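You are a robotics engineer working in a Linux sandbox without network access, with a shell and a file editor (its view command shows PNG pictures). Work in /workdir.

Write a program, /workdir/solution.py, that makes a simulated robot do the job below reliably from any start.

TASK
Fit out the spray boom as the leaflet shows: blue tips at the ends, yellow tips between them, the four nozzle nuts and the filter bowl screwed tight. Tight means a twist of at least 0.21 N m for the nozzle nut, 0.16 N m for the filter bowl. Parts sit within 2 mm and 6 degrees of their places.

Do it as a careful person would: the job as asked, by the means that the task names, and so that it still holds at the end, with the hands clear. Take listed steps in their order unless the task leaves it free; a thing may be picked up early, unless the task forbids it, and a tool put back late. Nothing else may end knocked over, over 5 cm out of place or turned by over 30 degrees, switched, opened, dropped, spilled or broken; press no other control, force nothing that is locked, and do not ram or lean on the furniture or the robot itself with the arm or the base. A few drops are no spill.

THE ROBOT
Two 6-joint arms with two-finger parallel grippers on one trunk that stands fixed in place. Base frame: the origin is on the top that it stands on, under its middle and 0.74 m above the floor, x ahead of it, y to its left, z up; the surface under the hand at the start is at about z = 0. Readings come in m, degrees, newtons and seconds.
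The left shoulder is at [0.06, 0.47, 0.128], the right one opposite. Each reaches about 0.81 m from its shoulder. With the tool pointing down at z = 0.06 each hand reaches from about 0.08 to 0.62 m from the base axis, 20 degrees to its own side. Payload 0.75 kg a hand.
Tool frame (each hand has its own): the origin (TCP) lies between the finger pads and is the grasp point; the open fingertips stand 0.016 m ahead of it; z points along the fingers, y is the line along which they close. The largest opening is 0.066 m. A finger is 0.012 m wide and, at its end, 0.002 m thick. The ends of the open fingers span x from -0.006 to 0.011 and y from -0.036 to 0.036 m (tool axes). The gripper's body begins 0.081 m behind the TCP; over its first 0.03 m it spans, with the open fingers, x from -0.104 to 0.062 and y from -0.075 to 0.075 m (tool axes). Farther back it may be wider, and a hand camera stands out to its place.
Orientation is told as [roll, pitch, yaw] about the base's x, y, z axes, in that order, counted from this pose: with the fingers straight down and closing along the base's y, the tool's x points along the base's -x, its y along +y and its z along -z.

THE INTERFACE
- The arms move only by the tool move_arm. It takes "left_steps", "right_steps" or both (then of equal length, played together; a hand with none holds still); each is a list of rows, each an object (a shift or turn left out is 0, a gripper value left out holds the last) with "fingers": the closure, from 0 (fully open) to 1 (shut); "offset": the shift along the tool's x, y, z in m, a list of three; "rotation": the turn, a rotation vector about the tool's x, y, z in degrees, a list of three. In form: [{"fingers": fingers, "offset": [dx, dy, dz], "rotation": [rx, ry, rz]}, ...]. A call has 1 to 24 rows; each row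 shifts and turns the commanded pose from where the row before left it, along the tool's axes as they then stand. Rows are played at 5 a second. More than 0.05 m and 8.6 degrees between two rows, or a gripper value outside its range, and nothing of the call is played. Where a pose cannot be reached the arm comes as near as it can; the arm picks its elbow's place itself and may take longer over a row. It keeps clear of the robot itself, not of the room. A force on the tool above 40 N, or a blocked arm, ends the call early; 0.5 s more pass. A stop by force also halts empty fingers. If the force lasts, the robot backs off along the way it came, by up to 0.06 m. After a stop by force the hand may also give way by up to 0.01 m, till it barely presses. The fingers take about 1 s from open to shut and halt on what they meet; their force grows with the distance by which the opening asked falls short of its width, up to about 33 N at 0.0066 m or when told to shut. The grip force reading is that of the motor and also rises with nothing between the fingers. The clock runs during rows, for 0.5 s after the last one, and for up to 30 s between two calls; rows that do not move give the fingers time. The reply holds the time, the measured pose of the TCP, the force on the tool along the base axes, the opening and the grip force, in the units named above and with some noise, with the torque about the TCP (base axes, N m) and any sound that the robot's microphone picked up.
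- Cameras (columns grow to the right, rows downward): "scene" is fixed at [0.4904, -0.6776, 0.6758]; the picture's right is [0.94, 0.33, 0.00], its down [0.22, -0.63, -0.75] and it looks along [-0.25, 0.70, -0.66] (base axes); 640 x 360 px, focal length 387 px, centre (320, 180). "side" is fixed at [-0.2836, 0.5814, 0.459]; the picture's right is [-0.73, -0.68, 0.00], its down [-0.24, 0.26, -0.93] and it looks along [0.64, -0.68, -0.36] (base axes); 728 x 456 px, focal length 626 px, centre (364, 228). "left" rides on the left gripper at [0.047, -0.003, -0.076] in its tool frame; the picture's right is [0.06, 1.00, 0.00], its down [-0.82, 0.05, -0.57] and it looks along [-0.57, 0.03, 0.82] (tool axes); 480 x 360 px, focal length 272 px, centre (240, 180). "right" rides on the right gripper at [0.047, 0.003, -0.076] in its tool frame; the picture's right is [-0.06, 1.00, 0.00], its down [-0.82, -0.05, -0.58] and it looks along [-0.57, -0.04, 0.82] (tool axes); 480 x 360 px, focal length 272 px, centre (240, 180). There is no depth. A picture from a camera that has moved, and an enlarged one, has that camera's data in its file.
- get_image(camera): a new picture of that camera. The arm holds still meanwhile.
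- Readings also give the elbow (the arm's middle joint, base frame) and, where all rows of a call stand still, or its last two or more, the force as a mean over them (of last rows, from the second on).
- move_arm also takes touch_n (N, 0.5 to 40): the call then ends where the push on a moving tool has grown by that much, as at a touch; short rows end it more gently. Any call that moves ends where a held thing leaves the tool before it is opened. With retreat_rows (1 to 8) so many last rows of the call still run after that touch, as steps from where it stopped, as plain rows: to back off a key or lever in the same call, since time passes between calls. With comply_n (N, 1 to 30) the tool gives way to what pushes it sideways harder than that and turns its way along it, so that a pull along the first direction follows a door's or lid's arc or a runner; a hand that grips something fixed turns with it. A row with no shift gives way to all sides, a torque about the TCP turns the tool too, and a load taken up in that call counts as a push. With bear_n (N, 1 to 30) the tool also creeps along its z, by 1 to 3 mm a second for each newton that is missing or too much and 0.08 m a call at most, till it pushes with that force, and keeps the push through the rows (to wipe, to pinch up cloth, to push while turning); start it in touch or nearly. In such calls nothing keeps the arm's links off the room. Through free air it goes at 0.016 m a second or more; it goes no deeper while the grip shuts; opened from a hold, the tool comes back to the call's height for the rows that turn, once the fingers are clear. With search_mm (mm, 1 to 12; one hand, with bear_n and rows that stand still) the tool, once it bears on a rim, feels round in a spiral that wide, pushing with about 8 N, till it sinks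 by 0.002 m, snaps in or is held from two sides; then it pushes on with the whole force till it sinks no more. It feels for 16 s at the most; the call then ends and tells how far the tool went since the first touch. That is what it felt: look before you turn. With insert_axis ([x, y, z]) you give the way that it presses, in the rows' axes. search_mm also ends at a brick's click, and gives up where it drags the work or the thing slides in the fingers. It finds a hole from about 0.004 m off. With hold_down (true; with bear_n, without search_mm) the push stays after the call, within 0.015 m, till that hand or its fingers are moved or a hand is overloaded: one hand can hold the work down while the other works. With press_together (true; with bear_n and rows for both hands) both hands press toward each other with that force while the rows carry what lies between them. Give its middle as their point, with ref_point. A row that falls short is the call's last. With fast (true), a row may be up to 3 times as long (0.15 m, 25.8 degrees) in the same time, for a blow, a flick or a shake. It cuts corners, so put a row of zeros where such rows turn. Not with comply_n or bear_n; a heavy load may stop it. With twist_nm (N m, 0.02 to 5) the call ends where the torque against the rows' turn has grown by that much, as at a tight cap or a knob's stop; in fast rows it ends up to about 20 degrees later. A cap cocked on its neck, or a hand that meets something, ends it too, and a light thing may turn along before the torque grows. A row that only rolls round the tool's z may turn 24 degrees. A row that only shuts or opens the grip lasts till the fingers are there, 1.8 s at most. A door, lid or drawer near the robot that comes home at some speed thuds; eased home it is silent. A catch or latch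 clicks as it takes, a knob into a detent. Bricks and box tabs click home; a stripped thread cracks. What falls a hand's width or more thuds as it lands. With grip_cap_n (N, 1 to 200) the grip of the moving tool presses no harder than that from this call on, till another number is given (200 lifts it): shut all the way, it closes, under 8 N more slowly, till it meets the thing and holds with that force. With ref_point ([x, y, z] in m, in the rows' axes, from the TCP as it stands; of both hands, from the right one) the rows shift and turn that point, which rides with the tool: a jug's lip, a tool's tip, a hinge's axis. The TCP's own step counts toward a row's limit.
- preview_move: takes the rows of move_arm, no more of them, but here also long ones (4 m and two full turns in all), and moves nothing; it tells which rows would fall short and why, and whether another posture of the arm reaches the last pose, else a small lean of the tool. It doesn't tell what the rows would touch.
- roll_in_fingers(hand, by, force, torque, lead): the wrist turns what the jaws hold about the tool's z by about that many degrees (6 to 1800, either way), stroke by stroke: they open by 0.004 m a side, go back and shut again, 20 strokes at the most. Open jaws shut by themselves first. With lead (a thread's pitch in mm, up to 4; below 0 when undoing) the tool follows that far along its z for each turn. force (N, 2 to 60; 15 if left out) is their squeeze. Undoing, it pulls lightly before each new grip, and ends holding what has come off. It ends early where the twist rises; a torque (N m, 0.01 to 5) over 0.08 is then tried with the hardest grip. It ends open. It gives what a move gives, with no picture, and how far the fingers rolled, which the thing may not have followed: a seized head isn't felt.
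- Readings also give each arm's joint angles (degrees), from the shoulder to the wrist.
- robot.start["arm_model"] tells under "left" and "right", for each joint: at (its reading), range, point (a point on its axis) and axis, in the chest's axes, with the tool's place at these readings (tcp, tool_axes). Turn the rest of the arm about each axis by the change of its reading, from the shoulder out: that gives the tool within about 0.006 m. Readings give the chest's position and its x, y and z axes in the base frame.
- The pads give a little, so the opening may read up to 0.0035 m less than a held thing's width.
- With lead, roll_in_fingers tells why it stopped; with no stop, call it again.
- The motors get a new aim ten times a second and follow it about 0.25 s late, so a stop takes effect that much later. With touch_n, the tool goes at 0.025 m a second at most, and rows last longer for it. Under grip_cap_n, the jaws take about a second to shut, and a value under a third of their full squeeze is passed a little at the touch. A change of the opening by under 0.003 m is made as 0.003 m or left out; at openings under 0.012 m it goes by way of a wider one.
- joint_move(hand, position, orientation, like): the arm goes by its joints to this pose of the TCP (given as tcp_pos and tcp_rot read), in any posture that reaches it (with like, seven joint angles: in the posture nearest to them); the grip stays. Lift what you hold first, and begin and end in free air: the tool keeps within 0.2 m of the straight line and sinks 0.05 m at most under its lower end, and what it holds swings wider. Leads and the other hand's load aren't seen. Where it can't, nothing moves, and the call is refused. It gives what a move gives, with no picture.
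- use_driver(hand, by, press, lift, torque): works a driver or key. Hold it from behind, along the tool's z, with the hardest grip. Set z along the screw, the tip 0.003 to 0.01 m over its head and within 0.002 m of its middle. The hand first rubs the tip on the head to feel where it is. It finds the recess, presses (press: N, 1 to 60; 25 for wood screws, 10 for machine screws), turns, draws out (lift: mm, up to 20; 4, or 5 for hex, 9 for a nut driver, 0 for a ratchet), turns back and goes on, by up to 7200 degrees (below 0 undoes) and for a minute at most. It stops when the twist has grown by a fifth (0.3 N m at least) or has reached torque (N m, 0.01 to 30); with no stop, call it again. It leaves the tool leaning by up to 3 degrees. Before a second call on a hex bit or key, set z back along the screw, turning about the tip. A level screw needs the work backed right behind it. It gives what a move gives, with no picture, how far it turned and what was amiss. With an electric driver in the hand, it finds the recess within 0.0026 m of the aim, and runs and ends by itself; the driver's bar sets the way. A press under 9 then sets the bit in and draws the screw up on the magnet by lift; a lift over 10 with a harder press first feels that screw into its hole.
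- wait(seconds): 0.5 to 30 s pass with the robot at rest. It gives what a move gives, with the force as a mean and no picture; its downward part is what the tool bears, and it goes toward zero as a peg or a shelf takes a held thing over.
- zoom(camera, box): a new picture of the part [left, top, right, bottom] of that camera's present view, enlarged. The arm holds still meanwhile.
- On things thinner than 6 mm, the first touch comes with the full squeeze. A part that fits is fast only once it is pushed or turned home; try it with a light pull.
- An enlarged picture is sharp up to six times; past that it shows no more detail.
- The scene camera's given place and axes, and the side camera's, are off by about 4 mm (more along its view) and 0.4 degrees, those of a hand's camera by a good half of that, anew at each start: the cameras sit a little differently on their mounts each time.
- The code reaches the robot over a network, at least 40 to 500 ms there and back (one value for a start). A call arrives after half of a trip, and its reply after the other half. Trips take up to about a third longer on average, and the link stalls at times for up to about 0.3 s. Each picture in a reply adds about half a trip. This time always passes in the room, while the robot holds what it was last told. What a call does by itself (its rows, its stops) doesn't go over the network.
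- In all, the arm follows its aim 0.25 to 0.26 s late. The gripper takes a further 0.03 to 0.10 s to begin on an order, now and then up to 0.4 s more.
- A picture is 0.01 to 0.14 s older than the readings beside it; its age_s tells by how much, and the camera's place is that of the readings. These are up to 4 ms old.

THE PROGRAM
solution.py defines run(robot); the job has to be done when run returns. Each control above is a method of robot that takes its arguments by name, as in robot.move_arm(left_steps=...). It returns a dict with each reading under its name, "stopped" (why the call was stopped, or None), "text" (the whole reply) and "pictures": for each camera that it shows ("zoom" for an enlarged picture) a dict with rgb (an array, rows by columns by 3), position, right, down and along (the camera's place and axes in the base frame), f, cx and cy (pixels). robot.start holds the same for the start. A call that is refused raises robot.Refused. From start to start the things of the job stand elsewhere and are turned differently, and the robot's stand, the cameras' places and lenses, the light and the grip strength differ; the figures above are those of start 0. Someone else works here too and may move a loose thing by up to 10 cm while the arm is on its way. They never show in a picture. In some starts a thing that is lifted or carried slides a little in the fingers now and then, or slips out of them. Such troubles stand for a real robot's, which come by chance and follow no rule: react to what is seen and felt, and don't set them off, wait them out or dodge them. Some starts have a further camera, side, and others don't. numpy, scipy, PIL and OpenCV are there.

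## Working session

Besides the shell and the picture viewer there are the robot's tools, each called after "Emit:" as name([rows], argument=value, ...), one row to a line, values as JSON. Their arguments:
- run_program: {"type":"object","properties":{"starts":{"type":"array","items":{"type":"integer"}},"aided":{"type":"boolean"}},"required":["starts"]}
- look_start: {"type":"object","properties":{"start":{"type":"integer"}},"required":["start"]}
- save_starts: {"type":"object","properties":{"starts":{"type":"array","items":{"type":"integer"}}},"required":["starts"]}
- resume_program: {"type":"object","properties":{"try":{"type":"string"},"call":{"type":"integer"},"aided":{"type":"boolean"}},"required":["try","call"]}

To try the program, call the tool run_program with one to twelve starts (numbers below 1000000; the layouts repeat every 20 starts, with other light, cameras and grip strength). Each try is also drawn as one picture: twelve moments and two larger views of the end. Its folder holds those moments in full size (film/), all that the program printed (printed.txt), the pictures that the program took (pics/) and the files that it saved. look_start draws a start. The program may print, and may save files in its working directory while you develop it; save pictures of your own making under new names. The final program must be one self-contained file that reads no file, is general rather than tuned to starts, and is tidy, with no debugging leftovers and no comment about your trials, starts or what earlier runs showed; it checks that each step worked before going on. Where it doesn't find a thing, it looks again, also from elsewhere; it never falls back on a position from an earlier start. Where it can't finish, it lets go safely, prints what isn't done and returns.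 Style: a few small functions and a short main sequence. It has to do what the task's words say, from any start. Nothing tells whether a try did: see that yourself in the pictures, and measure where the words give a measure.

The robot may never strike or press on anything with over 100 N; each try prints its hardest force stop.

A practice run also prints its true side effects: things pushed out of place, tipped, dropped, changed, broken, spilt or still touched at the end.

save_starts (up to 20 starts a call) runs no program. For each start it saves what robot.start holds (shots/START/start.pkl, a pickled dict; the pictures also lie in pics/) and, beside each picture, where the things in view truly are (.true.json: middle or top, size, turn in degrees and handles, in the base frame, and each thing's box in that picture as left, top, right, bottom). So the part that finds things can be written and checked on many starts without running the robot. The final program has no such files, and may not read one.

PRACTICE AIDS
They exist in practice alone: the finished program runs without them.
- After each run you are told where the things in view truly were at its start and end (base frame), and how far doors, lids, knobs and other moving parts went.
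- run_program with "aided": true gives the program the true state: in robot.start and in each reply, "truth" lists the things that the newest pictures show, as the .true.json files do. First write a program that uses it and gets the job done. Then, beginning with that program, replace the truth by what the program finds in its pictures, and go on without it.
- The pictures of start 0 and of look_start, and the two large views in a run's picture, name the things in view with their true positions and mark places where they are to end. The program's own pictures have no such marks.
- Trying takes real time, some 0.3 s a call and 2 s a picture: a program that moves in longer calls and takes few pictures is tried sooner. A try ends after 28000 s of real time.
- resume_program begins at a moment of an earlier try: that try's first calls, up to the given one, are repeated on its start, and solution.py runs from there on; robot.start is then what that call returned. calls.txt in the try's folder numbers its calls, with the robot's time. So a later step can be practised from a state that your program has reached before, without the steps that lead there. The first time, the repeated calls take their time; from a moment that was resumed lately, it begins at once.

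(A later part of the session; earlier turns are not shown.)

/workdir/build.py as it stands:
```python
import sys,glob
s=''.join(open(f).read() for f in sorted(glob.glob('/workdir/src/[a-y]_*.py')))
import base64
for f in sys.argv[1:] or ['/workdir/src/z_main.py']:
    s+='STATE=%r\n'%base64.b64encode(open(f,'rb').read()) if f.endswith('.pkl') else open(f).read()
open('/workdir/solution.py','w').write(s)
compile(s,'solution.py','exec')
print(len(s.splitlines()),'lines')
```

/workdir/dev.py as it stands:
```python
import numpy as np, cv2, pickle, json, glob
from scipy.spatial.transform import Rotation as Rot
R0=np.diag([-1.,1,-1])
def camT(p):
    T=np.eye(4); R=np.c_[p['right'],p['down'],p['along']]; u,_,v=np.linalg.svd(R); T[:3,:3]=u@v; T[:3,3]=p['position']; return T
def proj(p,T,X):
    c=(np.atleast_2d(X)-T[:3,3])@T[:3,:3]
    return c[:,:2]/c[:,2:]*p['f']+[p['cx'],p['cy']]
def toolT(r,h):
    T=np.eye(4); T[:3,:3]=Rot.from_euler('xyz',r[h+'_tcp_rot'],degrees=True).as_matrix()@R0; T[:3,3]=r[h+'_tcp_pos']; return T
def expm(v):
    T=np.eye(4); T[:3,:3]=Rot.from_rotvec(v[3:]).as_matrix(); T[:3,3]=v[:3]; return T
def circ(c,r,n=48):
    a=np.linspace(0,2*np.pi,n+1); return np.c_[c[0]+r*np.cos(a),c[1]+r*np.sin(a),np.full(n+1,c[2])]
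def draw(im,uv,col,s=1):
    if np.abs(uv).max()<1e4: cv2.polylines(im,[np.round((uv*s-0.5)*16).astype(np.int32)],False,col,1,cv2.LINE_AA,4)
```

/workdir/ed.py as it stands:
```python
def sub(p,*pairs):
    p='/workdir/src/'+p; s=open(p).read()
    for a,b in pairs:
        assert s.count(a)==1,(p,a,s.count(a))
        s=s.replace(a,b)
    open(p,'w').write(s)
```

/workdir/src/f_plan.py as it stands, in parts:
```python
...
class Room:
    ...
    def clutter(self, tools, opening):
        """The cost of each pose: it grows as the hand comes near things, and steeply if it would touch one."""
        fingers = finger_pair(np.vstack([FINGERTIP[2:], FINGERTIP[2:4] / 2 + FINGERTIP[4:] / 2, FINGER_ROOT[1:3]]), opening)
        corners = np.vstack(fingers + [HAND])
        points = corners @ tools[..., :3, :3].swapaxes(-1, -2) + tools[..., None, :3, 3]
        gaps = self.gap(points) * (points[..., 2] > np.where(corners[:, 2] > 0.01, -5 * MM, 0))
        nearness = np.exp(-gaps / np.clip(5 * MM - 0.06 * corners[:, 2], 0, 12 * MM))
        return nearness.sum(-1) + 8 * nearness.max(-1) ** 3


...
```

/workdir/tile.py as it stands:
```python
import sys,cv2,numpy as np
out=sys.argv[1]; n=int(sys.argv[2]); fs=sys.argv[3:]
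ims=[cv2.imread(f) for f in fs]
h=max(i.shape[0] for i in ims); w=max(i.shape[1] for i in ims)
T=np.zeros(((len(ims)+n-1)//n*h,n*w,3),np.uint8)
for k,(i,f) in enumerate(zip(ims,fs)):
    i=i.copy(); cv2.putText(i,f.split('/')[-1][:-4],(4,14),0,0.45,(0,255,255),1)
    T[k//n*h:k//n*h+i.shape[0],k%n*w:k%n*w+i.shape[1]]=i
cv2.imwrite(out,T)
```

```bash
cd /workdir && cat > /tmp/e6.py <<'E'
from ed import sub
sub('f_plan.py',('return nearness.sum(-1) + 8 * nearness.max(-1) ** 3','return (nearness + 5 * nearness ** 3).sum(-1)'))
E
python3 /tmp/e6.py; python3 tp3.py | grep -v "^    "; (OMP_NUM_THREADS=1 timeout 560 python3 tp2.py 0 >/tmp/p0 & OMP_NUM_THREADS=1 timeout 560 python3 tp2.py 1 >/tmp/p1; wait); cat /tmp/p0 /tmp/p1 | grep -v "^runs"; echo "NSTEPS=2" > /tmp/x.py; python3 build.py src/z_main.py exp/dev.py runs/029_start229/ck293.pkl /tmp/x.py
```

```text
[('strainer', array([200.4, -31.5,  14. ]), np.float64(0.82)), ('nut', array([345.9, -39.7,  12.8]), np.float64(0.78)), ('filter', array([235.8,  -7.4,  35.2]), np.float64(0.63))]
[array([235.8,  -7.4,  35.2])]
right 4.8 [200.4 -31.5  14. ] -28/25/0 (array([300., 200.,   0.]), '45/-60/0', 0) clutter 0.9224148910273041
left 5.0 [258.7 402.7   8.4] -40/25/0 (array([350., 100.,   0.]), '15/-60/0', 0) clutter 0.7223198473947432
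right 6.1 [293.8 -58.4  14.5] -5/-42/-0 (array([225., -50.,   0.]), '-45/50/0', 0) clutter 1.6174530918717107
left 19.6 [233.5 -23.3  10. ] -136/0/0 (array([283. , 170.6,   9. ]), '60/0/0', 90) clutter 13.152965485811865
242 [491]  plan strainer left 22.0 [534.9 216.3  18.4] tilt 85 merit 0.44 -176/15/0 put [343.3 218.3   7.2] 45/15/-0 
      NEW left 62.2 [534.9 216.3  18.4] 4/-25/0 put [331.7 181.7   7.2] 45/-25/0 85
242 [1995]  plan filter right 9.0 [233.5 -23.3  10. ] tilt 90 merit 0.82 -136/30/-0 put [300. 175.   0.] 45/-60/0 
      NEW left 19.6 [233.5 -23.3  10. ] -136/0/0 put [283.  170.6   9. ] 60/0/0 90
250 [364]  plan strainer right 13.5 [ 233.3 -261.2    8.3] tilt 85 merit 0.44 -95/25/0 put [ 100. -200.    0.] 0/-60/0 
      NEW right 24.4 [ 233.3 -261.2    8.3] 85/-15/0 put [ 125.9 -200.     7.2] -0/-15/-0 85
right 5.3 [190.8 -28.7   9.9] -30/25/-0 [300. 200.   0.] 45/-60/0 0
1392 lines
```

Emit:
resume_program(try="029_start229", call=293, aided=true)

```text
start 229: the program ran to its end; ended at 535 s after 47 calls; force stops 0; side effects: none; picture: runs/033_start229/film.png
truly, at the start (base frame, m): tip strainer middle [0.097, 0.293, 0.015], turned 124.0 degrees; blue spray tip middle [0.326, -0.266, 0.016], turned -72.0 degrees; tip strainer middle [0.333, -0.001, 0.015], turned 116.0 degrees; yellow spray tip middle [0.295, -0.175, 0.016], turned -71.0 degrees; tip strainer middle [0.233, -0.148, 0.015], turned -173.0 degrees; yellow spray tip middle [0.352, -0.207, 0.016], turned -69.0 degrees; tip strainer middle [0.29, 0.362, 0.015], turned 40.0 degrees; blue spray tip middle [0.337, -0.161, 0.016], turned -74.0 degrees; line filter middle [0.228, 0.051, 0.021], turned -176.0 degrees; nozzle nut middle [0.398, 0.207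, 0.01], turned -82.0 degrees; nozzle nut middle [0.338, 0.221, 0.01], turned -114.0 degrees; nozzle nut middle [0.379, 0.133, 0.01], turned -31.0 degrees; nozzle nut middle [0.367, 0.067, 0.01], turned 57.0 degrees; filter bowl middle [0.361, -0.052, 0.025], turned -105.0 degrees; spray boom middle [0.17, 0.0, 0.039], turned -90.0 degrees; leaflet middle [0.526, -0.099, 0.133], turned -93.0 degrees
truly, at the end (base frame, m): tip strainer middle [0.097, 0.293, 0.015], turned 124.0 degrees; blue spray tip middle [0.326, -0.266, 0.016], turned -72.0 degrees; tip strainer middle [0.155, -0.06, 0.058], turned 156.0 degrees; yellow spray tip middle [0.295, -0.175, 0.016], turned -71.0 degrees; tip strainer middle [0.155, -0.18, 0.058], turned -172.0 degrees; yellow spray tip middle [0.352, -0.207, 0.016], turned -69.0 degrees; tip strainer middle [0.155, 0.18, 0.058], turned 39.0 degrees; blue spray tip middle [0.337, -0.161, 0.016], turned -74.0 degrees; line filter middle [0.228, 0.051, 0.021], turned -176.0 degrees; nozzle nut middle [0.398, 0.207, 0.01], turned -82.0 degrees; nozzle nut middle [0.338, 0.221, 0.01], turned -114.0 degrees; nozzle nut middle [0.379, 0.133, 0.01], turned -31.0 degrees; nozzle nut middle [0.367, 0.067, 0.01], turned 57.0 degrees; filter bowl middle [0.361, -0.052, 0.025], turned -105.0 degrees; red spray tip middle [0.367, -0.252, 0.016], turned -72.0 degrees; screw tin middle [0.463, 0.514, 0.032], turned -87.0 degrees
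The boom is fitted out.
```

```bash
cd /workdir && python3 build.py src/z_main.py exp/dev.py
```

```text
1390 lines
```

Emit:
run_program(starts=[261,262,263,264,265,266,269,270,271,272,274,275], aided=true)

```text
start 261: the program ran to its end; ended at 2634 s after 1729 calls; force stops 0; side effects: none; picture: runs/034_start261/film.png
truly, at the start (base frame, m): tip strainer middle [0.312, -0.077, 0.015], turned -68.0 degrees; blue spray tip middle [0.333, -0.34, 0.016], turned -90.0 degrees; tip strainer middle [0.197, 0.246, 0.015], turned -83.0 degrees; yellow spray tip middle [0.331, -0.244, 0.016], turned -89.0 degrees; tip strainer middle [0.372, 0.292, 0.015], turned -70.0 degrees; yellow spray tip middle [0.376, -0.292, 0.016], turned -87.0 degrees; tip strainer middle [0.486, 0.203, 0.015], turned 90.0 degrees; blue spray tip middle [0.375, -0.244, 0.016], turned -92.0 degrees; line filter middle [0.31, -0.03, 0.021], turned -82.0 degrees; nozzle nut middle [0.278, 0.281, 0.01], turned -39.0 degrees; nozzle nut middle [0.398, 0.164, 0.01], turned -113.0 degrees; nozzle nut middle [0.397, 0.113, 0.01], turned -89.0 degrees; nozzle nut middle [0.395, 0.052, 0.01], turned -100.0 degrees; filter bowl middle [0.386, -0.06, 0.018], turned 63.0 degrees; strainer board middle [0.31, 0.14, 0.007], turned -90.0 degrees; spray boom middle [0.22, -0.05, 0.039], turned -90.0 degrees
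truly, at the end (base frame, m): tip strainer middle [0.204, -0.23, 0.058], turned -114.0 degrees; blue spray tip middle [0.204, -0.23, 0.078], turned -88.0 degrees; tip strainer middle [0.205, -0.11, 0.058], turned -81.0 degrees; yellow spray tip middle [0.205, 0.009, 0.078], turned -88.0 degrees; tip strainer middle [0.205, 0.129, 0.058], turned -67.0 degrees; yellow spray tip middle [0.205, -0.111, 0.078], turned -93.0 degrees; tip strainer middle [0.205, 0.009, 0.058], turned 65.0 degrees; line filter middle [0.205, -0.05, 0.065], turned -80.0 degrees; nozzle nut middle [0.205, -0.23, 0.069], turned -47.0 degrees; nozzle nut middle [0.205, 0.13, 0.069], turned -64.0 degrees; nozzle nut middle [0.205, -0.11, 0.069], turned -137.0 degrees; nozzle nut middle [0.205, 0.01, 0.069], turned -142.0 degrees; filter bowl middle [0.205, -0.05, 0.065], turned 151.0 degrees; red spray tip middle [0.376, -0.34, 0.016], turned -89.0 degrees; red spray tip middle [0.331, -0.293, 0.016], turned -88.0 degrees; tip board middle [0.353, -0.293, 0.005], turned -89.0 degrees
The boom is fitted out.

start 262: the program ran to its end; ended at 2859 s after 1844 calls; force stops 0; side effects: none; picture: runs/034_start262/film.png
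truly, at the start (base frame, m): tip strainer middle [0.228, -0.073, 0.015], turned -14.0 degrees; blue spray tip middle [0.193, -0.322, 0.016], turned -90.0 degrees; tip strainer middle [0.249, 0.353, 0.015], turned 64.0 degrees; yellow spray tip middle [0.192, -0.226, 0.016], turned -90.0 degrees; tip strainer middle [0.35, 0.004, 0.015], turned -31.0 degrees; yellow spray tip middle [0.236, -0.274, 0.016], turned -88.0 degrees; tip strainer middle [0.275, -0.048, 0.015], turned 8.0 degrees; blue spray tip middle [0.236, -0.226, 0.016], turned -92.0 degrees; line filter middle [0.234, -0.009, 0.021], turned -66.0 degrees; nozzle nut middle [0.303, 0.274, 0.01], turned -15.0 degrees; nozzle nut middle [0.282, 0.143, 0.01], turned 41.0 degrees; nozzle nut middle [0.295, 0.091, 0.01], turned -90.0 degrees; nozzle nut middle [0.343, -0.047, 0.01], turned -1.0 degrees; filter bowl middle [0.295, -0.125, 0.018], turned 142.0 degrees; leaflet middle [0.486, -0.034, 0.133], turned -88.0 degrees; strainer board middle [0.21, 0.14, 0.007], turned -90.0 degrees
truly, at the end (base frame, m): tip strainer middle [0.105, -0.23, 0.058], turned -23.0 degrees; blue spray tip middle [0.105, 0.13, 0.078], turned -122.0 degrees; tip strainer middle [0.106, 0.13, 0.058], turned 64.0 degrees; yellow spray tip middle [0.105, 0.01, 0.078], turned -89.0 degrees; tip strainer middle [0.106, 0.009, 0.058], turned 20.0 degrees; yellow spray tip middle [0.105, -0.11, 0.078], turned -94.0 degrees; tip strainer middle [0.105, -0.11, 0.058], turned 16.0 degrees; blue spray tip middle [0.105, -0.23, 0.078], turned -84.0 degrees; line filter middle [0.105, -0.051, 0.065], turned -67.0 degrees; nozzle nut middle [0.105, 0.13, 0.069], turned -4.0 degrees; nozzle nut middle [0.105, 0.01, 0.069],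 turned 71.0 degrees; nozzle nut middle [0.105, -0.11, 0.069], turned -84.0 degrees; nozzle nut middle [0.105, -0.23, 0.069], turned -60.0 degrees; filter bowl middle [0.105, -0.05, 0.065], turned 9.0 degrees; screw tin middle [0.413, 0.464, 0.032], turned -87.0 degrees; spray boom bench stock tray middle [0.45, 0.46, 0.023], turned -92.0 degrees
Setback: the right arm was stopped: stopped in row 1 (right hand): the held thing left the tool; the commanded pose is now the measured one
Setback: the nut is not on its place
Setback: no loose nut is in sight
Setback: no loose nut is in sight
The boom is fitted out.

start 263: the program ran to its end; ended at 2562 s after 1773 calls; force stops 0; side effects: none; picture: runs/034_start263/film.png
truly, at the start (base frame, m): tip strainer middle [0.386, -0.001, 0.015], turned 147.0 degrees; blue spray tip middle [0.263, -0.311, 0.016], turned -103.0 degrees; tip strainer middle [0.274, -0.013, 0.015], turned -164.0 degrees; yellow spray tip middle [0.283, -0.218, 0.016], turned -102.0 degrees; tip strainer middle [0.375, -0.062, 0.015], turned -115.0 degrees; yellow spray tip middle [0.316, -0.274, 0.016], turned -100.0 degrees; tip strainer middle [0.159, 0.328, 0.015], turned 148.0 degrees; blue spray tip middle [0.326, -0.227, 0.016], turned -105.0 degrees; line filter middle [0.227, 0.007, 0.021], turned -103.0 degrees; nozzle nut middle [0.385, 0.259, 0.01], turned -37.0 degrees; nozzle nut middle [0.341, 0.173, 0.01], turned -75.0 degrees; nozzle nut middle [0.385, 0.11, 0.01], turned -86.0 degrees; nozzle nut middle [0.329, 0.006, 0.01], turned -79.0 degrees; filter bowl middle [0.317, -0.07, 0.018], turned -98.0 degrees; leaflet middle [0.526, -0.039, 0.133], turned -90.0 degrees; spray boom middle [0.17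, -0.05, 0.039], turned -90.0 degrees
truly, at the end (base frame, m): tip strainer middle [0.155, 0.129, 0.058], turned 174.0 degrees; blue spray tip middle [0.154, -0.23, 0.078], turned -106.0 degrees; tip strainer middle [0.154, -0.23, 0.058], turned -150.0 degrees; yellow spray tip middle [0.154, -0.11, 0.078], turned -98.0 degrees; tip strainer middle [0.155, -0.11, 0.058], turned -129.0 degrees; yellow spray tip middle [0.155, 0.009, 0.078], turned -89.0 degrees; tip strainer middle [0.155, 0.009, 0.058], turned -168.0 degrees; blue spray tip middle [0.154, 0.13, 0.078], turned -129.0 degrees; line filter middle [0.155, -0.051, 0.065], turned -104.0 degrees; nozzle nut middle [0.155, -0.11, 0.069], turned -110.0 degrees; nozzle nut middle [0.155, 0.13, 0.069], turned -97.0 degrees; nozzle nut middle [0.155, 0.01, 0.069], turned -132.0 degrees; nozzle nut middle [0.155, -0.23, 0.069], turned -111.0 degrees; filter bowl middle [0.155, -0.05, 0.065], turned 149.0 degrees; red spray tip middle [0.305, -0.321, 0.016], turned -102.0 degrees; red spray tip middle [0.273, -0.265, 0.016], turned -102.0 degrees
The boom is fitted out.

start 264: the program ran to its end; ended at 2080 s after 1783 calls; force stops 0; side effects: none; picture: runs/034_start264/film.png
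truly, at the start (base frame, m): tip strainer middle [0.203, 0.276, 0.015], turned -29.0 degrees; blue spray tip middle [0.305, -0.336, 0.016], turned -86.0 degrees; tip strainer middle [0.318, 0.006, 0.015], turned 166.0 degrees; yellow spray tip middle [0.298, -0.24, 0.016], turned -86.0 degrees; tip strainer middle [0.348, -0.115, 0.015], turned -41.0 degrees; yellow spray tip middle [0.345, -0.285, 0.016], turned -84.0 degrees; tip strainer middle [0.513, 0.256, 0.015], turned -38.0 degrees; blue spray tip middle [0.342, -0.237, 0.016], turned -88.0 degrees; line filter middle [0.356, 0.009, 0.021], turned 15.0 degrees; nozzle nut middle [0.421, 0.205, 0.01], turned -98.0 degrees; nozzle nut middle [0.427, 0.144, 0.01], turned -108.0 degrees; nozzle nut middle [0.406, 0.071, 0.01], turned -76.0 degrees; nozzle nut middle [0.398, -0.06, 0.01], turned 34.0 degrees; filter bowl middle [0.347, -0.166, 0.025], turned -106.0 degrees; strainer board middle [0.31, 0.14, 0.007], turned -90.0 degrees; spray boom middle [0.22, -0.05, 0.039], turned -90.0 degrees
truly, at the end (base frame, m): tip strainer middle [0.205, 0.129, 0.058], turned -27.0 degrees; blue spray tip middle [0.205, -0.23, 0.078], turned -85.0 degrees; tip strainer middle [0.205, -0.23, 0.058], turned 162.0 degrees; yellow spray tip middle [0.204, 0.009, 0.078], turned -103.0 degrees; tip strainer middle [0.205, -0.11, 0.058], turned 34.0 degrees; yellow spray tip middle [0.205, -0.11, 0.078], turned -88.0 degrees; blue spray tip middle [0.205, 0.129, 0.078], turned -149.0 degrees; line filter middle [0.205, -0.05, 0.065], turned 14.0 degrees; nozzle nut middle [0.205, 0.13, 0.069], turned -118.0 degrees; nozzle nut middle [0.205, -0.11, 0.069], turned -157.0 degrees; nozzle nut middle [0.205, 0.01,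 0.069], turned -70.0 degrees; nozzle nut middle [0.205, -0.23, 0.069], turned 33.0 degrees; filter bowl middle [0.205, -0.05, 0.065], turned -95.0 degrees; red spray tip middle [0.349, -0.333, 0.016], turned -86.0 degrees; red spray tip middle [0.302, -0.289, 0.016], turned -85.0 degrees; tip board middle [0.323, -0.287, 0.005], turned -86.0 degrees
The boom is fitted out.

start 265: the program ran to its end; ended at 2217 s after 1742 calls; force stops 0; side effects: none; picture: runs/034_start265/film.png
truly, at the start (base frame, m): tip strainer middle [0.151, 0.238, 0.015], turned 85.0 degrees; blue spray tip middle [0.314, -0.339, 0.016], turned -93.0 degrees; tip strainer middle [0.391, 0.163, 0.015], turned 15.0 degrees; yellow spray tip middle [0.319, -0.243, 0.016], turned -93.0 degrees; tip strainer middle [0.145, 0.318, 0.015], turned 151.0 degrees; yellow spray tip middle [0.361, -0.293, 0.016], turned -91.0 degrees; tip strainer middle [0.31, -0.083, 0.015], turned 66.0 degrees; blue spray tip middle [0.363, -0.245, 0.016], turned -96.0 degrees; line filter middle [0.361, -0.056, 0.021], turned -108.0 degrees; nozzle nut middle [0.414, 0.282, 0.01], turned -73.0 degrees; nozzle nut middle [0.449, 0.176, 0.01], turned 7.0 degrees; nozzle nut middle [0.407, 0.106, 0.01], turned -39.0 degrees; nozzle nut middle [0.409, -0.062, 0.01], turned 151.0 degrees; filter bowl middle [0.345, -0.137, 0.018], turned -14.0 degrees; strainer board middle [0.31, 0.14, 0.007], turned -90.0 degrees; spray boom middle [0.22, -0.05, 0.039], turned -90.0 degrees
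truly, at the end (base frame, m): tip strainer middle [0.205, 0.13, 0.058], turned 84.0 degrees; blue spray tip middle [0.205, -0.23, 0.078], turned -95.0 degrees; tip strainer middle [0.205, -0.11, 0.058], turned 26.0 degrees; yellow spray tip middle [0.205, 0.009, 0.078], turned -83.0 degrees; tip strainer middle [0.205, 0.009, 0.058], turned -168.0 degrees; yellow spray tip middle [0.205, -0.11, 0.078], turned -76.0 degrees; tip strainer middle [0.205, -0.23, 0.058], turned 74.0 degrees; blue spray tip middle [0.205, 0.13, 0.078], turned -93.0 degrees; line filter middle [0.205, -0.05, 0.065], turned -106.0 degrees; nozzle nut middle [0.205, 0.13, 0.069], turned -64.0 degrees; nozzle nut middle [0.205, -0.11, 0.069], turned 30.0 degrees; nozzle nut middle [0.205, 0.01, 0.069], turned -85.0 degrees; nozzle nut middle [0.205, -0.23, 0.069], turned 129.0 degrees; filter bowl middle [0.205, -0.05, 0.065], turned -23.0 degrees; red spray tip middle [0.358, -0.341, 0.016], turned -93.0 degrees; red spray tip middle [0.317, -0.291, 0.016], turned -92.0 degrees
The boom is fitted out.

start 266: the program ran to its end; ended at 2164 s after 1731 calls; force stops 0; side effects: none; picture: runs/034_start266/film.png
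truly, at the start (base frame, m): tip strainer middle [0.362, 0.221, 0.015], turned -21.0 degrees; blue spray tip middle [0.273, -0.312, 0.016], turned -82.0 degrees; tip strainer middle [0.365, 0.303, 0.015], turned 113.0 degrees; yellow spray tip middle [0.259, -0.217, 0.016], turned -81.0 degrees; tip strainer middle [0.33, -0.122, 0.015], turned 120.0 degrees; yellow spray tip middle [0.309, -0.258, 0.016], turned -79.0 degrees; tip strainer middle [0.371, -0.005, 0.015], turned 170.0 degrees; blue spray tip middle [0.302, -0.211, 0.016], turned -84.0 degrees; line filter middle [0.249, -0.053, 0.021], turned -117.0 degrees; nozzle nut middle [0.424, 0.322, 0.01], turned -161.0 degrees; nozzle nut middle [0.384, 0.152, 0.01], turned -80.0 degrees; nozzle nut middle [0.331, 0.158, 0.01], turned 32.0 degrees; nozzle nut middle [0.372, 0.062, 0.01], turned -114.0 degrees; filter bowl middle [0.351, -0.063, 0.025], turned -113.0 degrees; leaflet middle [0.538, -0.045, 0.133], turned -87.0 degrees; red spray tip middle [0.266, -0.265, 0.016], turned -81.0 degrees
truly, at the end (base frame, m): tip strainer middle [0.155, 0.059, 0.058], turned 20.0 degrees; blue spray tip middle [0.155, -0.18, 0.078], turned -81.0 degrees; tip strainer middle [0.156, 0.18, 0.058], turned 114.0 degrees; yellow spray tip middle [0.155, 0.06, 0.078], turned -81.0 degrees; tip strainer middle [0.155, -0.18, 0.058], turned 90.0 degrees; yellow spray tip middle [0.155, -0.06, 0.078], turned -77.0 degrees; tip strainer middle [0.155, -0.06, 0.058], turned 125.0 degrees; blue spray tip middle [0.155, 0.18, 0.078], turned -79.0 degrees; line filter middle [0.154, 0.0, 0.065], turned -118.0 degrees; nozzle nut middle [0.155, -0.06, 0.069], turned 172.0 degrees; nozzle nut middle [0.155, 0.18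, 0.069], turned -122.0 degrees; nozzle nut middle [0.155, 0.06, 0.069], turned 27.0 degrees; nozzle nut middle [0.155, -0.18, 0.069], turned -132.0 degrees; filter bowl middle [0.155, 0.0, 0.065], turned -106.0 degrees; red spray tip middle [0.316, -0.306, 0.016], turned -82.0 degrees; red spray tip middle [0.266, -0.265, 0.016], turned -81.0 degrees
The boom is fitted out.

start 269: the program ran to its end; ended at 2435 s after 1636 calls; force stops 0; side effects: none; picture: runs/034_start269/film.png
truly, at the start (base frame, m): tip strainer middle [0.097, 0.293, 0.015], turned 124.0 degrees; blue spray tip middle [0.326, -0.266, 0.016], turned -72.0 degrees; tip strainer middle [0.333, -0.001, 0.015], turned 116.0 degrees; yellow spray tip middle [0.295, -0.175, 0.016], turned -71.0 degrees; tip strainer middle [0.233, -0.148, 0.015], turned -173.0 degrees; yellow spray tip middle [0.352, -0.207, 0.016], turned -69.0 degrees; tip strainer middle [0.29, 0.362, 0.015], turned 40.0 degrees; blue spray tip middle [0.337, -0.161, 0.016], turned -74.0 degrees; line filter middle [0.228, 0.051, 0.021], turned -176.0 degrees; nozzle nut middle [0.398, 0.207, 0.01], turned -82.0 degrees; nozzle nut middle [0.338, 0.221, 0.01], turned -114.0 degrees; nozzle nut middle [0.379, 0.133, 0.01], turned -31.0 degrees; nozzle nut middle [0.367, 0.067, 0.01], turned 57.0 degrees; filter bowl middle [0.361, -0.052, 0.025], turned -105.0 degrees; spray boom middle [0.17, 0.0, 0.039], turned -90.0 degrees; leaflet middle [0.526, -0.099, 0.133], turned -93.0 degrees
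truly, at the end (base frame, m): tip strainer middle [0.155, 0.059, 0.058], turned -155.0 degrees; blue spray tip middle [0.155, -0.18, 0.078], turned -74.0 degrees; tip strainer middle [0.155, -0.06, 0.058], turned 154.0 degrees; yellow spray tip middle [0.155, -0.06, 0.078], turned -147.0 degrees; tip strainer middle [0.154, -0.18, 0.058], turned -173.0 degrees; yellow spray tip middle [0.155, 0.059, 0.078], turned -71.0 degrees; tip strainer middle [0.156, 0.179, 0.058], turned 38.0 degrees; blue spray tip middle [0.156, 0.179, 0.078], turned -86.0 degrees; line filter middle [0.155, -0.001, 0.065], turned -176.0 degrees; nozzle nut middle [0.155, -0.06, 0.069], turned -140.0 degrees; nozzle nut middle [0.155, 0.18, 0.069], turned -100.0 degrees; nozzle nut middle [0.155, 0.06, 0.069], turned -51.0 degrees; nozzle nut middle [0.155, -0.18, 0.069], turned 45.0 degrees; filter bowl middle [0.155, 0.0, 0.065], turned -97.0 degrees; screw tin middle [0.463, 0.514, 0.032], turned -87.0 degrees; red spray tip middle [0.367, -0.253, 0.016], turned -71.0 degrees
The boom is fitted out.

start 270: the program ran to its end; ended at 2480 s after 1773 calls; force stops 0; side effects: none; picture: runs/034_start270/film.png
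truly, at the start (base frame, m): tip strainer middle [0.282, -0.116, 0.015], turned -156.0 degrees; blue spray tip middle [0.295, -0.338, 0.016], turned -89.0 degrees; tip strainer middle [0.227, 0.303, 0.015], turned 163.0 degrees; yellow spray tip middle [0.293, -0.242, 0.016], turned -89.0 degrees; tip strainer middle [0.311, 0.064, 0.019], turned -10.0 degrees; yellow spray tip middle [0.338, -0.289, 0.016], turned -87.0 degrees; tip strainer middle [0.212, 0.182, 0.015], turned -5.0 degrees; blue spray tip middle [0.337, -0.241, 0.016], turned -91.0 degrees; line filter middle [0.344, -0.076, 0.021], turned 20.0 degrees; nozzle nut middle [0.5, 0.237, 0.01], turned -149.0 degrees; nozzle nut middle [0.433, 0.14, 0.01], turned -64.0 degrees; nozzle nut middle [0.392, 0.078, 0.01], turned -96.0 degrees; nozzle nut middle [0.418, 0.013, 0.01], turned -100.0 degrees; filter bowl middle [0.395, -0.121, 0.018], turned 92.0 degrees; strainer board middle [0.32, 0.135, 0.007], turned -97.0 degrees; spray boom middle [0.22, -0.05, 0.039], turned -90.0 degrees
truly, at the end (base frame, m): tip strainer middle [0.205, -0.23, 0.058], turned -157.0 degrees; blue spray tip middle [0.205, -0.23, 0.078], turned -83.0 degrees; tip strainer middle [0.205, 0.129, 0.058], turned 159.0 degrees; yellow spray tip middle [0.205, 0.01, 0.078], turned -89.0 degrees; tip strainer middle [0.205, -0.11, 0.058], turned -11.0 degrees; yellow spray tip middle [0.204, -0.11, 0.078], turned -139.0 degrees; blue spray tip middle [0.205, 0.13, 0.078], turned -102.0 degrees; line filter middle [0.205, -0.05, 0.065], turned 20.0 degrees; nozzle nut middle [0.205, -0.11, 0.069], turned 141.0 degrees; nozzle nut middle [0.205, 0.13, 0.069], turned -107.0 degrees; nozzle nut middle [0.205, -0.23,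 0.069], turned -122.0 degrees; nozzle nut middle [0.205, 0.01, 0.069], turned -107.0 degrees; filter bowl middle [0.205, -0.05, 0.065], turned 173.0 degrees; red spray tip middle [0.338, -0.337, 0.016], turned -89.0 degrees; red spray tip middle [0.293, -0.29, 0.016], turned -88.0 degrees; tip board middle [0.315, -0.289, 0.005], turned -89.0 degrees
Setback: no loose bowl is in sight
The boom is fitted out.

start 271: the program ran to its end; ended at 2725 s after 1801 calls; force stops 0; side effects: none; picture: runs/034_start271/film.png
truly, at the start (base frame, m): tip strainer middle [0.505, 0.212, 0.015], turned 130.0 degrees; blue spray tip middle [0.354, -0.37, 0.016], turned -86.0 degrees; tip strainer middle [0.466, -0.134, 0.015], turned 170.0 degrees; yellow spray tip middle [0.347, -0.274, 0.016], turned -86.0 degrees; tip strainer middle [0.385, 0.266, 0.015], turned 17.0 degrees; yellow spray tip middle [0.395, -0.319, 0.016], turned -84.0 degrees; tip strainer middle [0.458, 0.236, 0.015], turned 9.0 degrees; blue spray tip middle [0.391, -0.271, 0.016], turned -88.0 degrees; line filter middle [0.38, -0.059, 0.021], turned -68.0 degrees; nozzle nut middle [0.295, 0.261, 0.01], turned 51.0 degrees; nozzle nut middle [0.453, 0.137, 0.01], turned -87.0 degrees; nozzle nut middle [0.459, 0.045, 0.01], turned -4.0 degrees; nozzle nut middle [0.465, -0.024, 0.01], turned -112.0 degrees; filter bowl middle [0.379, -0.14, 0.018], turned 78.0 degrees; spray boom middle [0.27, -0.1, 0.039], turned -90.0 degrees; strainer board middle [0.36, 0.09, 0.007], turned -90.0 degrees
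truly, at the end (base frame, m): tip strainer middle [0.255, -0.04, 0.058], turned 128.0 degrees; blue spray tip middle [0.255, 0.079, 0.078], turned -95.0 degrees; tip strainer middle [0.255, -0.28, 0.058], turned 155.0 degrees; yellow spray tip middle [0.255, -0.04, 0.078], turned -86.0 degrees; tip strainer middle [0.255, 0.079, 0.058], turned 18.0 degrees; yellow spray tip middle [0.255, -0.16, 0.078], turned -76.0 degrees; tip strainer middle [0.255, -0.16, 0.058], turned 12.0 degrees; blue spray tip middle [0.254, -0.28, 0.078], turned -89.0 degrees; line filter middle [0.255, -0.1, 0.065], turned -68.0 degrees; nozzle nut middle [0.255, -0.28, 0.069], turned 49.0 degrees; nozzle nut middle [0.255, 0.08, 0.069], turned -81.0 degrees; nozzle nut middle [0.255, -0.16, 0.069], turned -12.0 degrees; nozzle nut middle [0.255, -0.04, 0.069], turned -150.0 degrees; filter bowl middle [0.255, -0.1, 0.065], turned -143.0 degrees; red spray tip middle [0.351, -0.322, 0.016], turned -85.0 degrees; red spray tip middle [0.398, -0.367, 0.016], turned -86.0 degrees
Setback: the boom is not in sight
Setback: the boom is not in sight
The boom is fitted out.

start 272: the program ran to its end; ended at 2621 s after 1755 calls; force stops 0; side effects: none; picture: runs/034_start272/film.png
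truly, at the start (base frame, m): tip strainer middle [0.313, 0.118, 0.015], turned -74.0 degrees; blue spray tip middle [0.336, -0.325, 0.016], turned -85.0 degrees; tip strainer middle [0.271, -0.048, 0.015], turned 18.0 degrees; yellow spray tip middle [0.327, -0.23, 0.016], turned -84.0 degrees; tip strainer middle [0.289, 0.287, 0.015], turned -90.0 degrees; yellow spray tip middle [0.375, -0.273, 0.016], turned -82.0 degrees; tip strainer middle [0.25, 0.238, 0.015], turned 178.0 degrees; blue spray tip middle [0.371, -0.225, 0.016], turned -87.0 degrees; line filter middle [0.298, -0.161, 0.021], turned -84.0 degrees; nozzle nut middle [0.345, 0.21, 0.01], turned -69.0 degrees; nozzle nut middle [0.398, 0.105, 0.01], turned -115.0 degrees; nozzle nut middle [0.346, 0.041, 0.01], turned -106.0 degrees; nozzle nut middle [0.35, -0.128, 0.01], turned -10.0 degrees; filter bowl middle [0.24, -0.175, 0.025], turned -101.0 degrees; strainer board middle [0.26, 0.09, 0.007], turned -90.0 degrees; spray boom middle [0.17, -0.1, 0.039], turned -90.0 degrees
truly, at the end (base frame, m): tip strainer middle [0.155, -0.16, 0.058], turned -23.0 degrees; blue spray tip middle [0.154, 0.079, 0.078], turned -103.0 degrees; tip strainer middle [0.155, -0.28, 0.058], turned 27.0 degrees; yellow spray tip middle [0.154, -0.04, 0.078], turned -86.0 degrees; tip strainer middle [0.155, 0.079, 0.058], turned -89.0 degrees; yellow spray tip middle [0.155, -0.16, 0.078], turned -81.0 degrees; tip strainer middle [0.155, -0.04, 0.058], turned -170.0 degrees; blue spray tip middle [0.154, -0.28, 0.078], turned -86.0 degrees; line filter middle [0.154, -0.1, 0.065], turned -83.0 degrees; nozzle nut middle [0.155, -0.16, 0.069], turned 9.0 degrees; nozzle nut middle [0.155, -0.04, 0.069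], turned -83.0 degrees; nozzle nut middle [0.155, 0.08, 0.069], turned -92.0 degrees; nozzle nut middle [0.154, -0.28, 0.069], turned 58.0 degrees; filter bowl middle [0.155, -0.1, 0.065], turned -88.0 degrees; red spray tip middle [0.38, -0.321, 0.016], turned -84.0 degrees; red spray tip middle [0.331, -0.278, 0.016], turned -83.0 degrees
Setback: no loose strainer is in sight
The boom is fitted out.

start 274: the program ran to its end; ended at 3567 s after 1696 calls; force stops 0; side effects: none; picture: runs/034_start274/film.png
truly, at the start (base frame, m): tip strainer middle [0.232, 0.131, 0.015], turned -142.0 degrees; blue spray tip middle [0.256, -0.198, 0.016], turned -90.0 degrees; tip strainer middle [0.282, 0.35, 0.015], turned 133.0 degrees; yellow spray tip middle [0.255, -0.102, 0.016], turned -89.0 degrees; tip strainer middle [0.322, 0.253, 0.015], turned 23.0 degrees; yellow spray tip middle [0.299, -0.15, 0.016], turned -88.0 degrees; tip strainer middle [0.329, 0.293, 0.015], turned -105.0 degrees; blue spray tip middle [0.299, -0.102, 0.016], turned -92.0 degrees; line filter middle [0.212, -0.023, 0.021], turned -84.0 degrees; nozzle nut middle [0.335, 0.435, 0.01], turned 175.0 degrees; nozzle nut middle [0.274, 0.272, 0.01], turned -97.0 degrees; nozzle nut middle [0.29, 0.206, 0.01], turned -179.0 degrees; nozzle nut middle [0.299, 0.12, 0.01], turned -110.0 degrees; filter bowl middle [0.288, 0.054, 0.018], turned 35.0 degrees; screw tin middle [0.413, 0.564, 0.032], turned -87.0 degrees; spray boom bench stock tray middle [0.45, 0.56, 0.023], turned -91.0 degrees
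truly, at the end (base frame, m): tip strainer middle [0.106, 0.23, 0.058], turned -142.0 degrees; blue spray tip middle [0.098, -0.127, 0.082], turned -66.0 degrees; tip strainer middle [0.105, -0.13, 0.059], turned 135.0 degrees; yellow spray tip middle [0.105, -0.009, 0.079], turned -88.0 degrees; tip strainer middle [0.105, -0.009, 0.058], turned -8.0 degrees; yellow spray tip middle [0.105, 0.11, 0.078], turned -54.0 degrees; tip strainer middle [0.106, 0.11, 0.058], turned -108.0 degrees; blue spray tip middle [0.106, 0.23, 0.079], turned -56.0 degrees; line filter middle [0.212, -0.023, 0.021], turned -84.0 degrees; nozzle nut middle [0.105, 0.11, 0.075], turned -80.0 degrees; nozzle nut middle [0.1, -0.128, 0.077], turned -80.0 degrees; nozzle nut middle [0.105, 0.23, 0.075], turned 145.0 degrees; nozzle nut middle [0.105, -0.01, 0.075], turned -156.0 degrees; filter bowl middle [0.288, 0.054, 0.018], turned 35.0 degrees; red spray tip middle [0.255, -0.151, 0.016], turned -89.0 degrees; spray boom middle [0.12, 0.05, 0.039], turned -90.0 degrees
Setback: the nut is not on its place
Setback: no loose nut is in sight
Setback: no loose nut is in sight
Setback: no loose nut is in sight
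Setback: no loose nut is in sight
Setback: no loose nut is in sight
Setback: no loose nut is in sight
Setback: no loose nut is in sight
Setback: no loose nut is in sight
Setback: no loose nut is in sight
Setback: no loose nut is in sight
Setback: no loose nut is in sight
Setback: no loose nut is in sight
Setback: no loose nut is in sight
Setback: no loose nut is in sight
Setback: no loose nut is in sight
Setback: no loose nut is in sight
Setback: no loose nut is in sight
Setback: no loose nut is in sight
Setback: no loose nut is in sight
Setback: no loose nut is in sight
Setback: no loose nut is in sight
Setback: no loose nut is in sight
Setback: no loose nut is in sight
Setback: no loose nut is in sight
Not done: nut at -180 mm along the boom, nut at -60 mm along the boom, nut at 60 mm along the boom, nut at 180 mm along the boom, filter at 0 mm along the boom, bowl at 0 mm along the boom

start 275: the program ran to its end; ended at 2330 s after 1767 calls; force stops 0; side effects: none; picture: runs/034_start275/film.png
truly, at the start (base frame, m): tip strainer middle [0.41, -0.062, 0.015], turned 149.0 degrees; blue spray tip middle [0.371, -0.392, 0.016], turned -90.0 degrees; tip strainer middle [0.473, -0.17, 0.015], turned 22.0 degrees; yellow spray tip middle [0.37, -0.296, 0.016], turned -89.0 degrees; tip strainer middle [0.572, 0.134, 0.015], turned 81.0 degrees; yellow spray tip middle [0.415, -0.344, 0.016], turned -87.0 degrees; tip strainer middle [0.206, 0.149, 0.015], turned 51.0 degrees; blue spray tip middle [0.414, -0.296, 0.016], turned -92.0 degrees; line filter middle [0.337, -0.091, 0.021], turned -56.0 degrees; nozzle nut middle [0.336, 0.326, 0.01], turned 167.0 degrees; nozzle nut middle [0.492, 0.125, 0.01], turned 51.0 degrees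; nozzle nut middle [0.437, 0.069, 0.01], turned -91.0 degrees; nozzle nut middle [0.461, -0.065, 0.01], turned -63.0 degrees; filter bowl middle [0.379, -0.181, 0.018], turned 19.0 degrees; spray boom middle [0.27, -0.1, 0.039], turned -90.0 degrees; strainer board middle [0.36, 0.09, 0.007], turned -90.0 degrees
truly, at the end (base frame, m): tip strainer middle [0.255, -0.28, 0.058], turned 160.0 degrees; blue spray tip middle [0.254, -0.28, 0.078], turned -88.0 degrees; tip strainer middle [0.255, -0.16, 0.058], turned 22.0 degrees; yellow spray tip middle [0.255, -0.16, 0.078], turned -87.0 degrees; tip strainer middle [0.255, -0.04, 0.058], turned 141.0 degrees; yellow spray tip middle [0.254, -0.041, 0.078], turned -93.0 degrees; tip strainer middle [0.255, 0.079, 0.058], turned 50.0 degrees; blue spray tip middle [0.255, 0.079, 0.078], turned -106.0 degrees; line filter middle [0.255, -0.1, 0.065], turned -57.0 degrees; nozzle nut middle [0.255, 0.08, 0.069], turned 180.0 degrees; nozzle nut middle [0.255, -0.16, 0.069], turned -22.0 degrees; nozzle nut middle [0.255, -0.04, 0.069], turned 180.0 degrees; nozzle nut middle [0.255, -0.28, 0.069], turned -83.0 degrees; filter bowl middle [0.255, -0.1, 0.065], turned -143.0 degrees; red spray tip middle [0.371, -0.344, 0.016], turned -89.0 degrees; red spray tip middle [0.415, -0.392, 0.016], turned -89.0 degrees
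The boom is fitted out.
```

```bash
cd /workdir; L=runs/034_start274/log.txt; n=$(grep -n "===== put nut -180" $L | head -1 | cut -d: -f1); sed -n "$n,$((n+15))p" $L | cut -c1-210; echo ...; n=$(grep -n "===== secure nut -180" $L | head -1 | cut -d: -f1); sed -n "$n,$((n+12))p" $L | cut -c1-210; grep -E "blue tip -180" -A12 $L | grep -E "height|offset|sink" | head -6 | cut -c1-200
```

```text
[667] ===== put nut -180 clock 977.0
[667]  plan nut left 2.4 [274.8 276.6  12.7] tilt 0 merit 0.89 0/0/0 put [225.  50.   0.] -15/0/0
[671]  plan nut left 2.4 [279.7 276.   11.2] tilt 0 merit 0.85 15/0/0 put [225.  50.   0.] -15/0/0
[675]    fit pick [-1.2 -0.9  0.3] [0. 0. 0.] 0.85 125 d113 [278.5 275.1   0.6] truth [274. 272.] foot 0 tilt 0
[677]    fit pick [ 0.2 -0.3  0.2] [0. 0. 0.] 0.89 137 d114 [278.7 274.8   0.8] truth [274. 272.] foot 0 tilt 0
[683]    sink 30.3->21.6 (to 21.8) off [-0.  -0.6] F 5.0->5.4 lim 6 bend -1.4 steps 5 15/-0/-0
[686]    hold [-0.2  0.1 21.1] axis [-0.2 -0.6] refit [ 0.2 -0.8  0.8] [ 0.  -0.3] 0.18/24 0.70/92 w27.8 d115 est [280.6 272.5  33.7] 0.4 truth [276. 270.] foot 34 tilt 1
[697]    sink 12.7->1.5 (to -12.0) off [0.2 0.7] F 4.5->12.8 lim 5 bend 2.8 steps 7 -15/-0/-1
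[700]  plan nut right 0.3 [225.  50.  11.] tilt 0 merit 1.00 -15/0/0
[704]    go missed [225.  50. 160.] 72/0/0 [-2.  -0.9 11.2] [ 1.6  0.4 -0. ]
[706]  plan nut right 0.1 [225.4  48.1  11.6] tilt 0 merit 0.95 -15/0/0
[711]    fit pick [-0.7  1.1  0.4] [0. 0. 0.] 0.86 126 d116 [224.7  49.2   1. ] truth [219.  48.] foot 0 tilt 0
[713]    fit pick [-0.3  0.5 -0.1] [0. 0. 0.] 0.88 134 d117 [224.4  49.7   0.9] truth [219.  48.] foot 0 tilt 0
[717]    sink 31.9->22.0 (to 21.9) off [ 0.2 -0.5] F 5.0->3.6 lim 6 bend -3.9 steps 3 -15/-0/-0
[720]    hold [ 0.  -0.1 21.5] axis [-0.2  0.2] refit [-0.4 -0.5  0.8] [-0. -0.] 0.43/56 0.71/94 w27.8 d118 est [223.6  49.3  29.3] 0.2 truth [218.  48.] foot 30 tilt 0
[724]    fit localise [0.3 2.5 3.3] [-1.1  0.4 -0.5] 0.73 147 d119
...
[893] ===== secure nut -180 clock 1316.2
[901]    fit localise [-0.  -1.7 -2.3] [ 0.7 -0.3  0. ] 0.78 74 d144
[902]    fit localise [-0.  -0.2 -0.1] [ 0.1 -0.   0. ] 0.76 94 d145 d146
[902]   height nut [-1.   0.6 56.1] 0.26 share 0.65 False d147 truth [ 100. -128.] foot 59 tilt 27
[902] >>> Setback: the nut is not on its place
[919]    go missed [280. 420. 200.] 0/0/0 [ 7.5 -1.6  4.9] [0.7 1.5 0.3]
[931] survey 4 bowl 306,60 0.89 t92; filter 220,-20 0.76; red tip 261,-152 0.90; red tip 306,-202 0.86
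[931] ===== put nut -180 clock 1409.3
[936]    fit localise [0.2 0.5 0.1] [ 0.1 -0.   0. ] 0.77 66 d148
[937]    fit localise [ 0.6  1.6 -2.1] [-0.   0.1 -0.1] 0.79 93 d149 d150
[937]   height nut [-1.4  0.1 59. ] 0.25 share 0.65 False d151 truth [ 100. -128.] foot 59 tilt 27
[937] >>> Setback: no loose nut is in sight
[964] survey 3 filter 221,-22 0.75; red tip 305,-203 0.89; red tip 266,-152 0.79
[418]    sink 40.9->31.5 (to 31.6) off [-0.  -0.3] F 5.6->4.8 lim 6 bend -0.2 steps 5 -0/0/0
[431]    sink 88.8->82.7 (to 82.0) off [-0.3 -0.4] F -1.3->3.7 lim 6 bend 3.8 steps 5 -0/0/0
[433]    offset [ 0.5 -0.6 80.6] tilt 0.3
[445]    sink 80.6->66.3 (to 65.0) off [ 0.4 -0.1] F 3.7->19.3 lim 12 bend 13.5 steps 12 -0/-0/1
[450]   height blue tip [ 1.   0.4 66.1] 1.00 share 0.97 True d73 truth [ 104. -129.] foot 69 tilt 1
[465]    sink 34.7->25.8 (to 26.0) off [-0.2  0.4] F 4.6->5.1 lim 6 bend -0.9 steps 4 -45/-0/-0
```

```bash
cd /workdir && L=runs/034_start274/log.txt; n=$(grep -n "===== put nut -180" $L | head -1 | cut -d: -f1); sed -n "$((n+15)),$((n+26))p" $L | cut -c1-210; python3 tile.py v/a.png 3 runs/034_start274/d1{19,20,21,22,44,47}.jpg
```

```text
[724]    fit localise [0.3 2.5 3.3] [-1.1  0.4 -0.5] 0.73 147 d119
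[724]    tipshare 0.94
[731]    sink 105.0->96.7 (to 97.0) off [ 0.  -1.3] F -0.5->5.0 lim 6 bend 3.7 steps 6 -0/-0/0
[733]    hold [ 0.  -0.1 21.5] axis [-0.2  0.2] refit [-0.  -0.   0.1] [ 0. -0.] 0.73/86 0.70/83 w27.8 d120 est [ 109.5 -128.6   96.4] 0.3 truth [ 104. -129.] foot 99 tilt 1
[733]    fit localise [-0.5  0.   0.9] [-0.2  0.3 -0.2] 0.82 193 d121 d122
[733]    offset [ 0.5 -1.  95.5] tilt 0.5
[746]    sink 95.5->71.1 (to 72.0) off [0.6 0.2] F 5.0->4.3 lim 5 bend 5.3 steps 13 0/-0/0
[748] ===== put nut 180 clock 1103.8
[748]  plan nut left 0.2 [298.5 204.7  11.1] tilt 0 merit 0.93 30/0/0
[754]  plan nut left 0.1 [295.7 210.4  11.1] tilt 0 merit 0.88 30/0/0
[758]    fit pick [-1.5 -1.2  1.2] [0. 0. 0.] 0.90 134 d123 [294.2 209.2   1.3] truth [290. 206.] foot 0 tilt 0
[760]    fit pick [-0.2 -0.4  0.3] [0. 0. 0.] 0.92 142 d124 [294.  208.9   1.5] truth [290. 206.] foot 0 tilt 0
```

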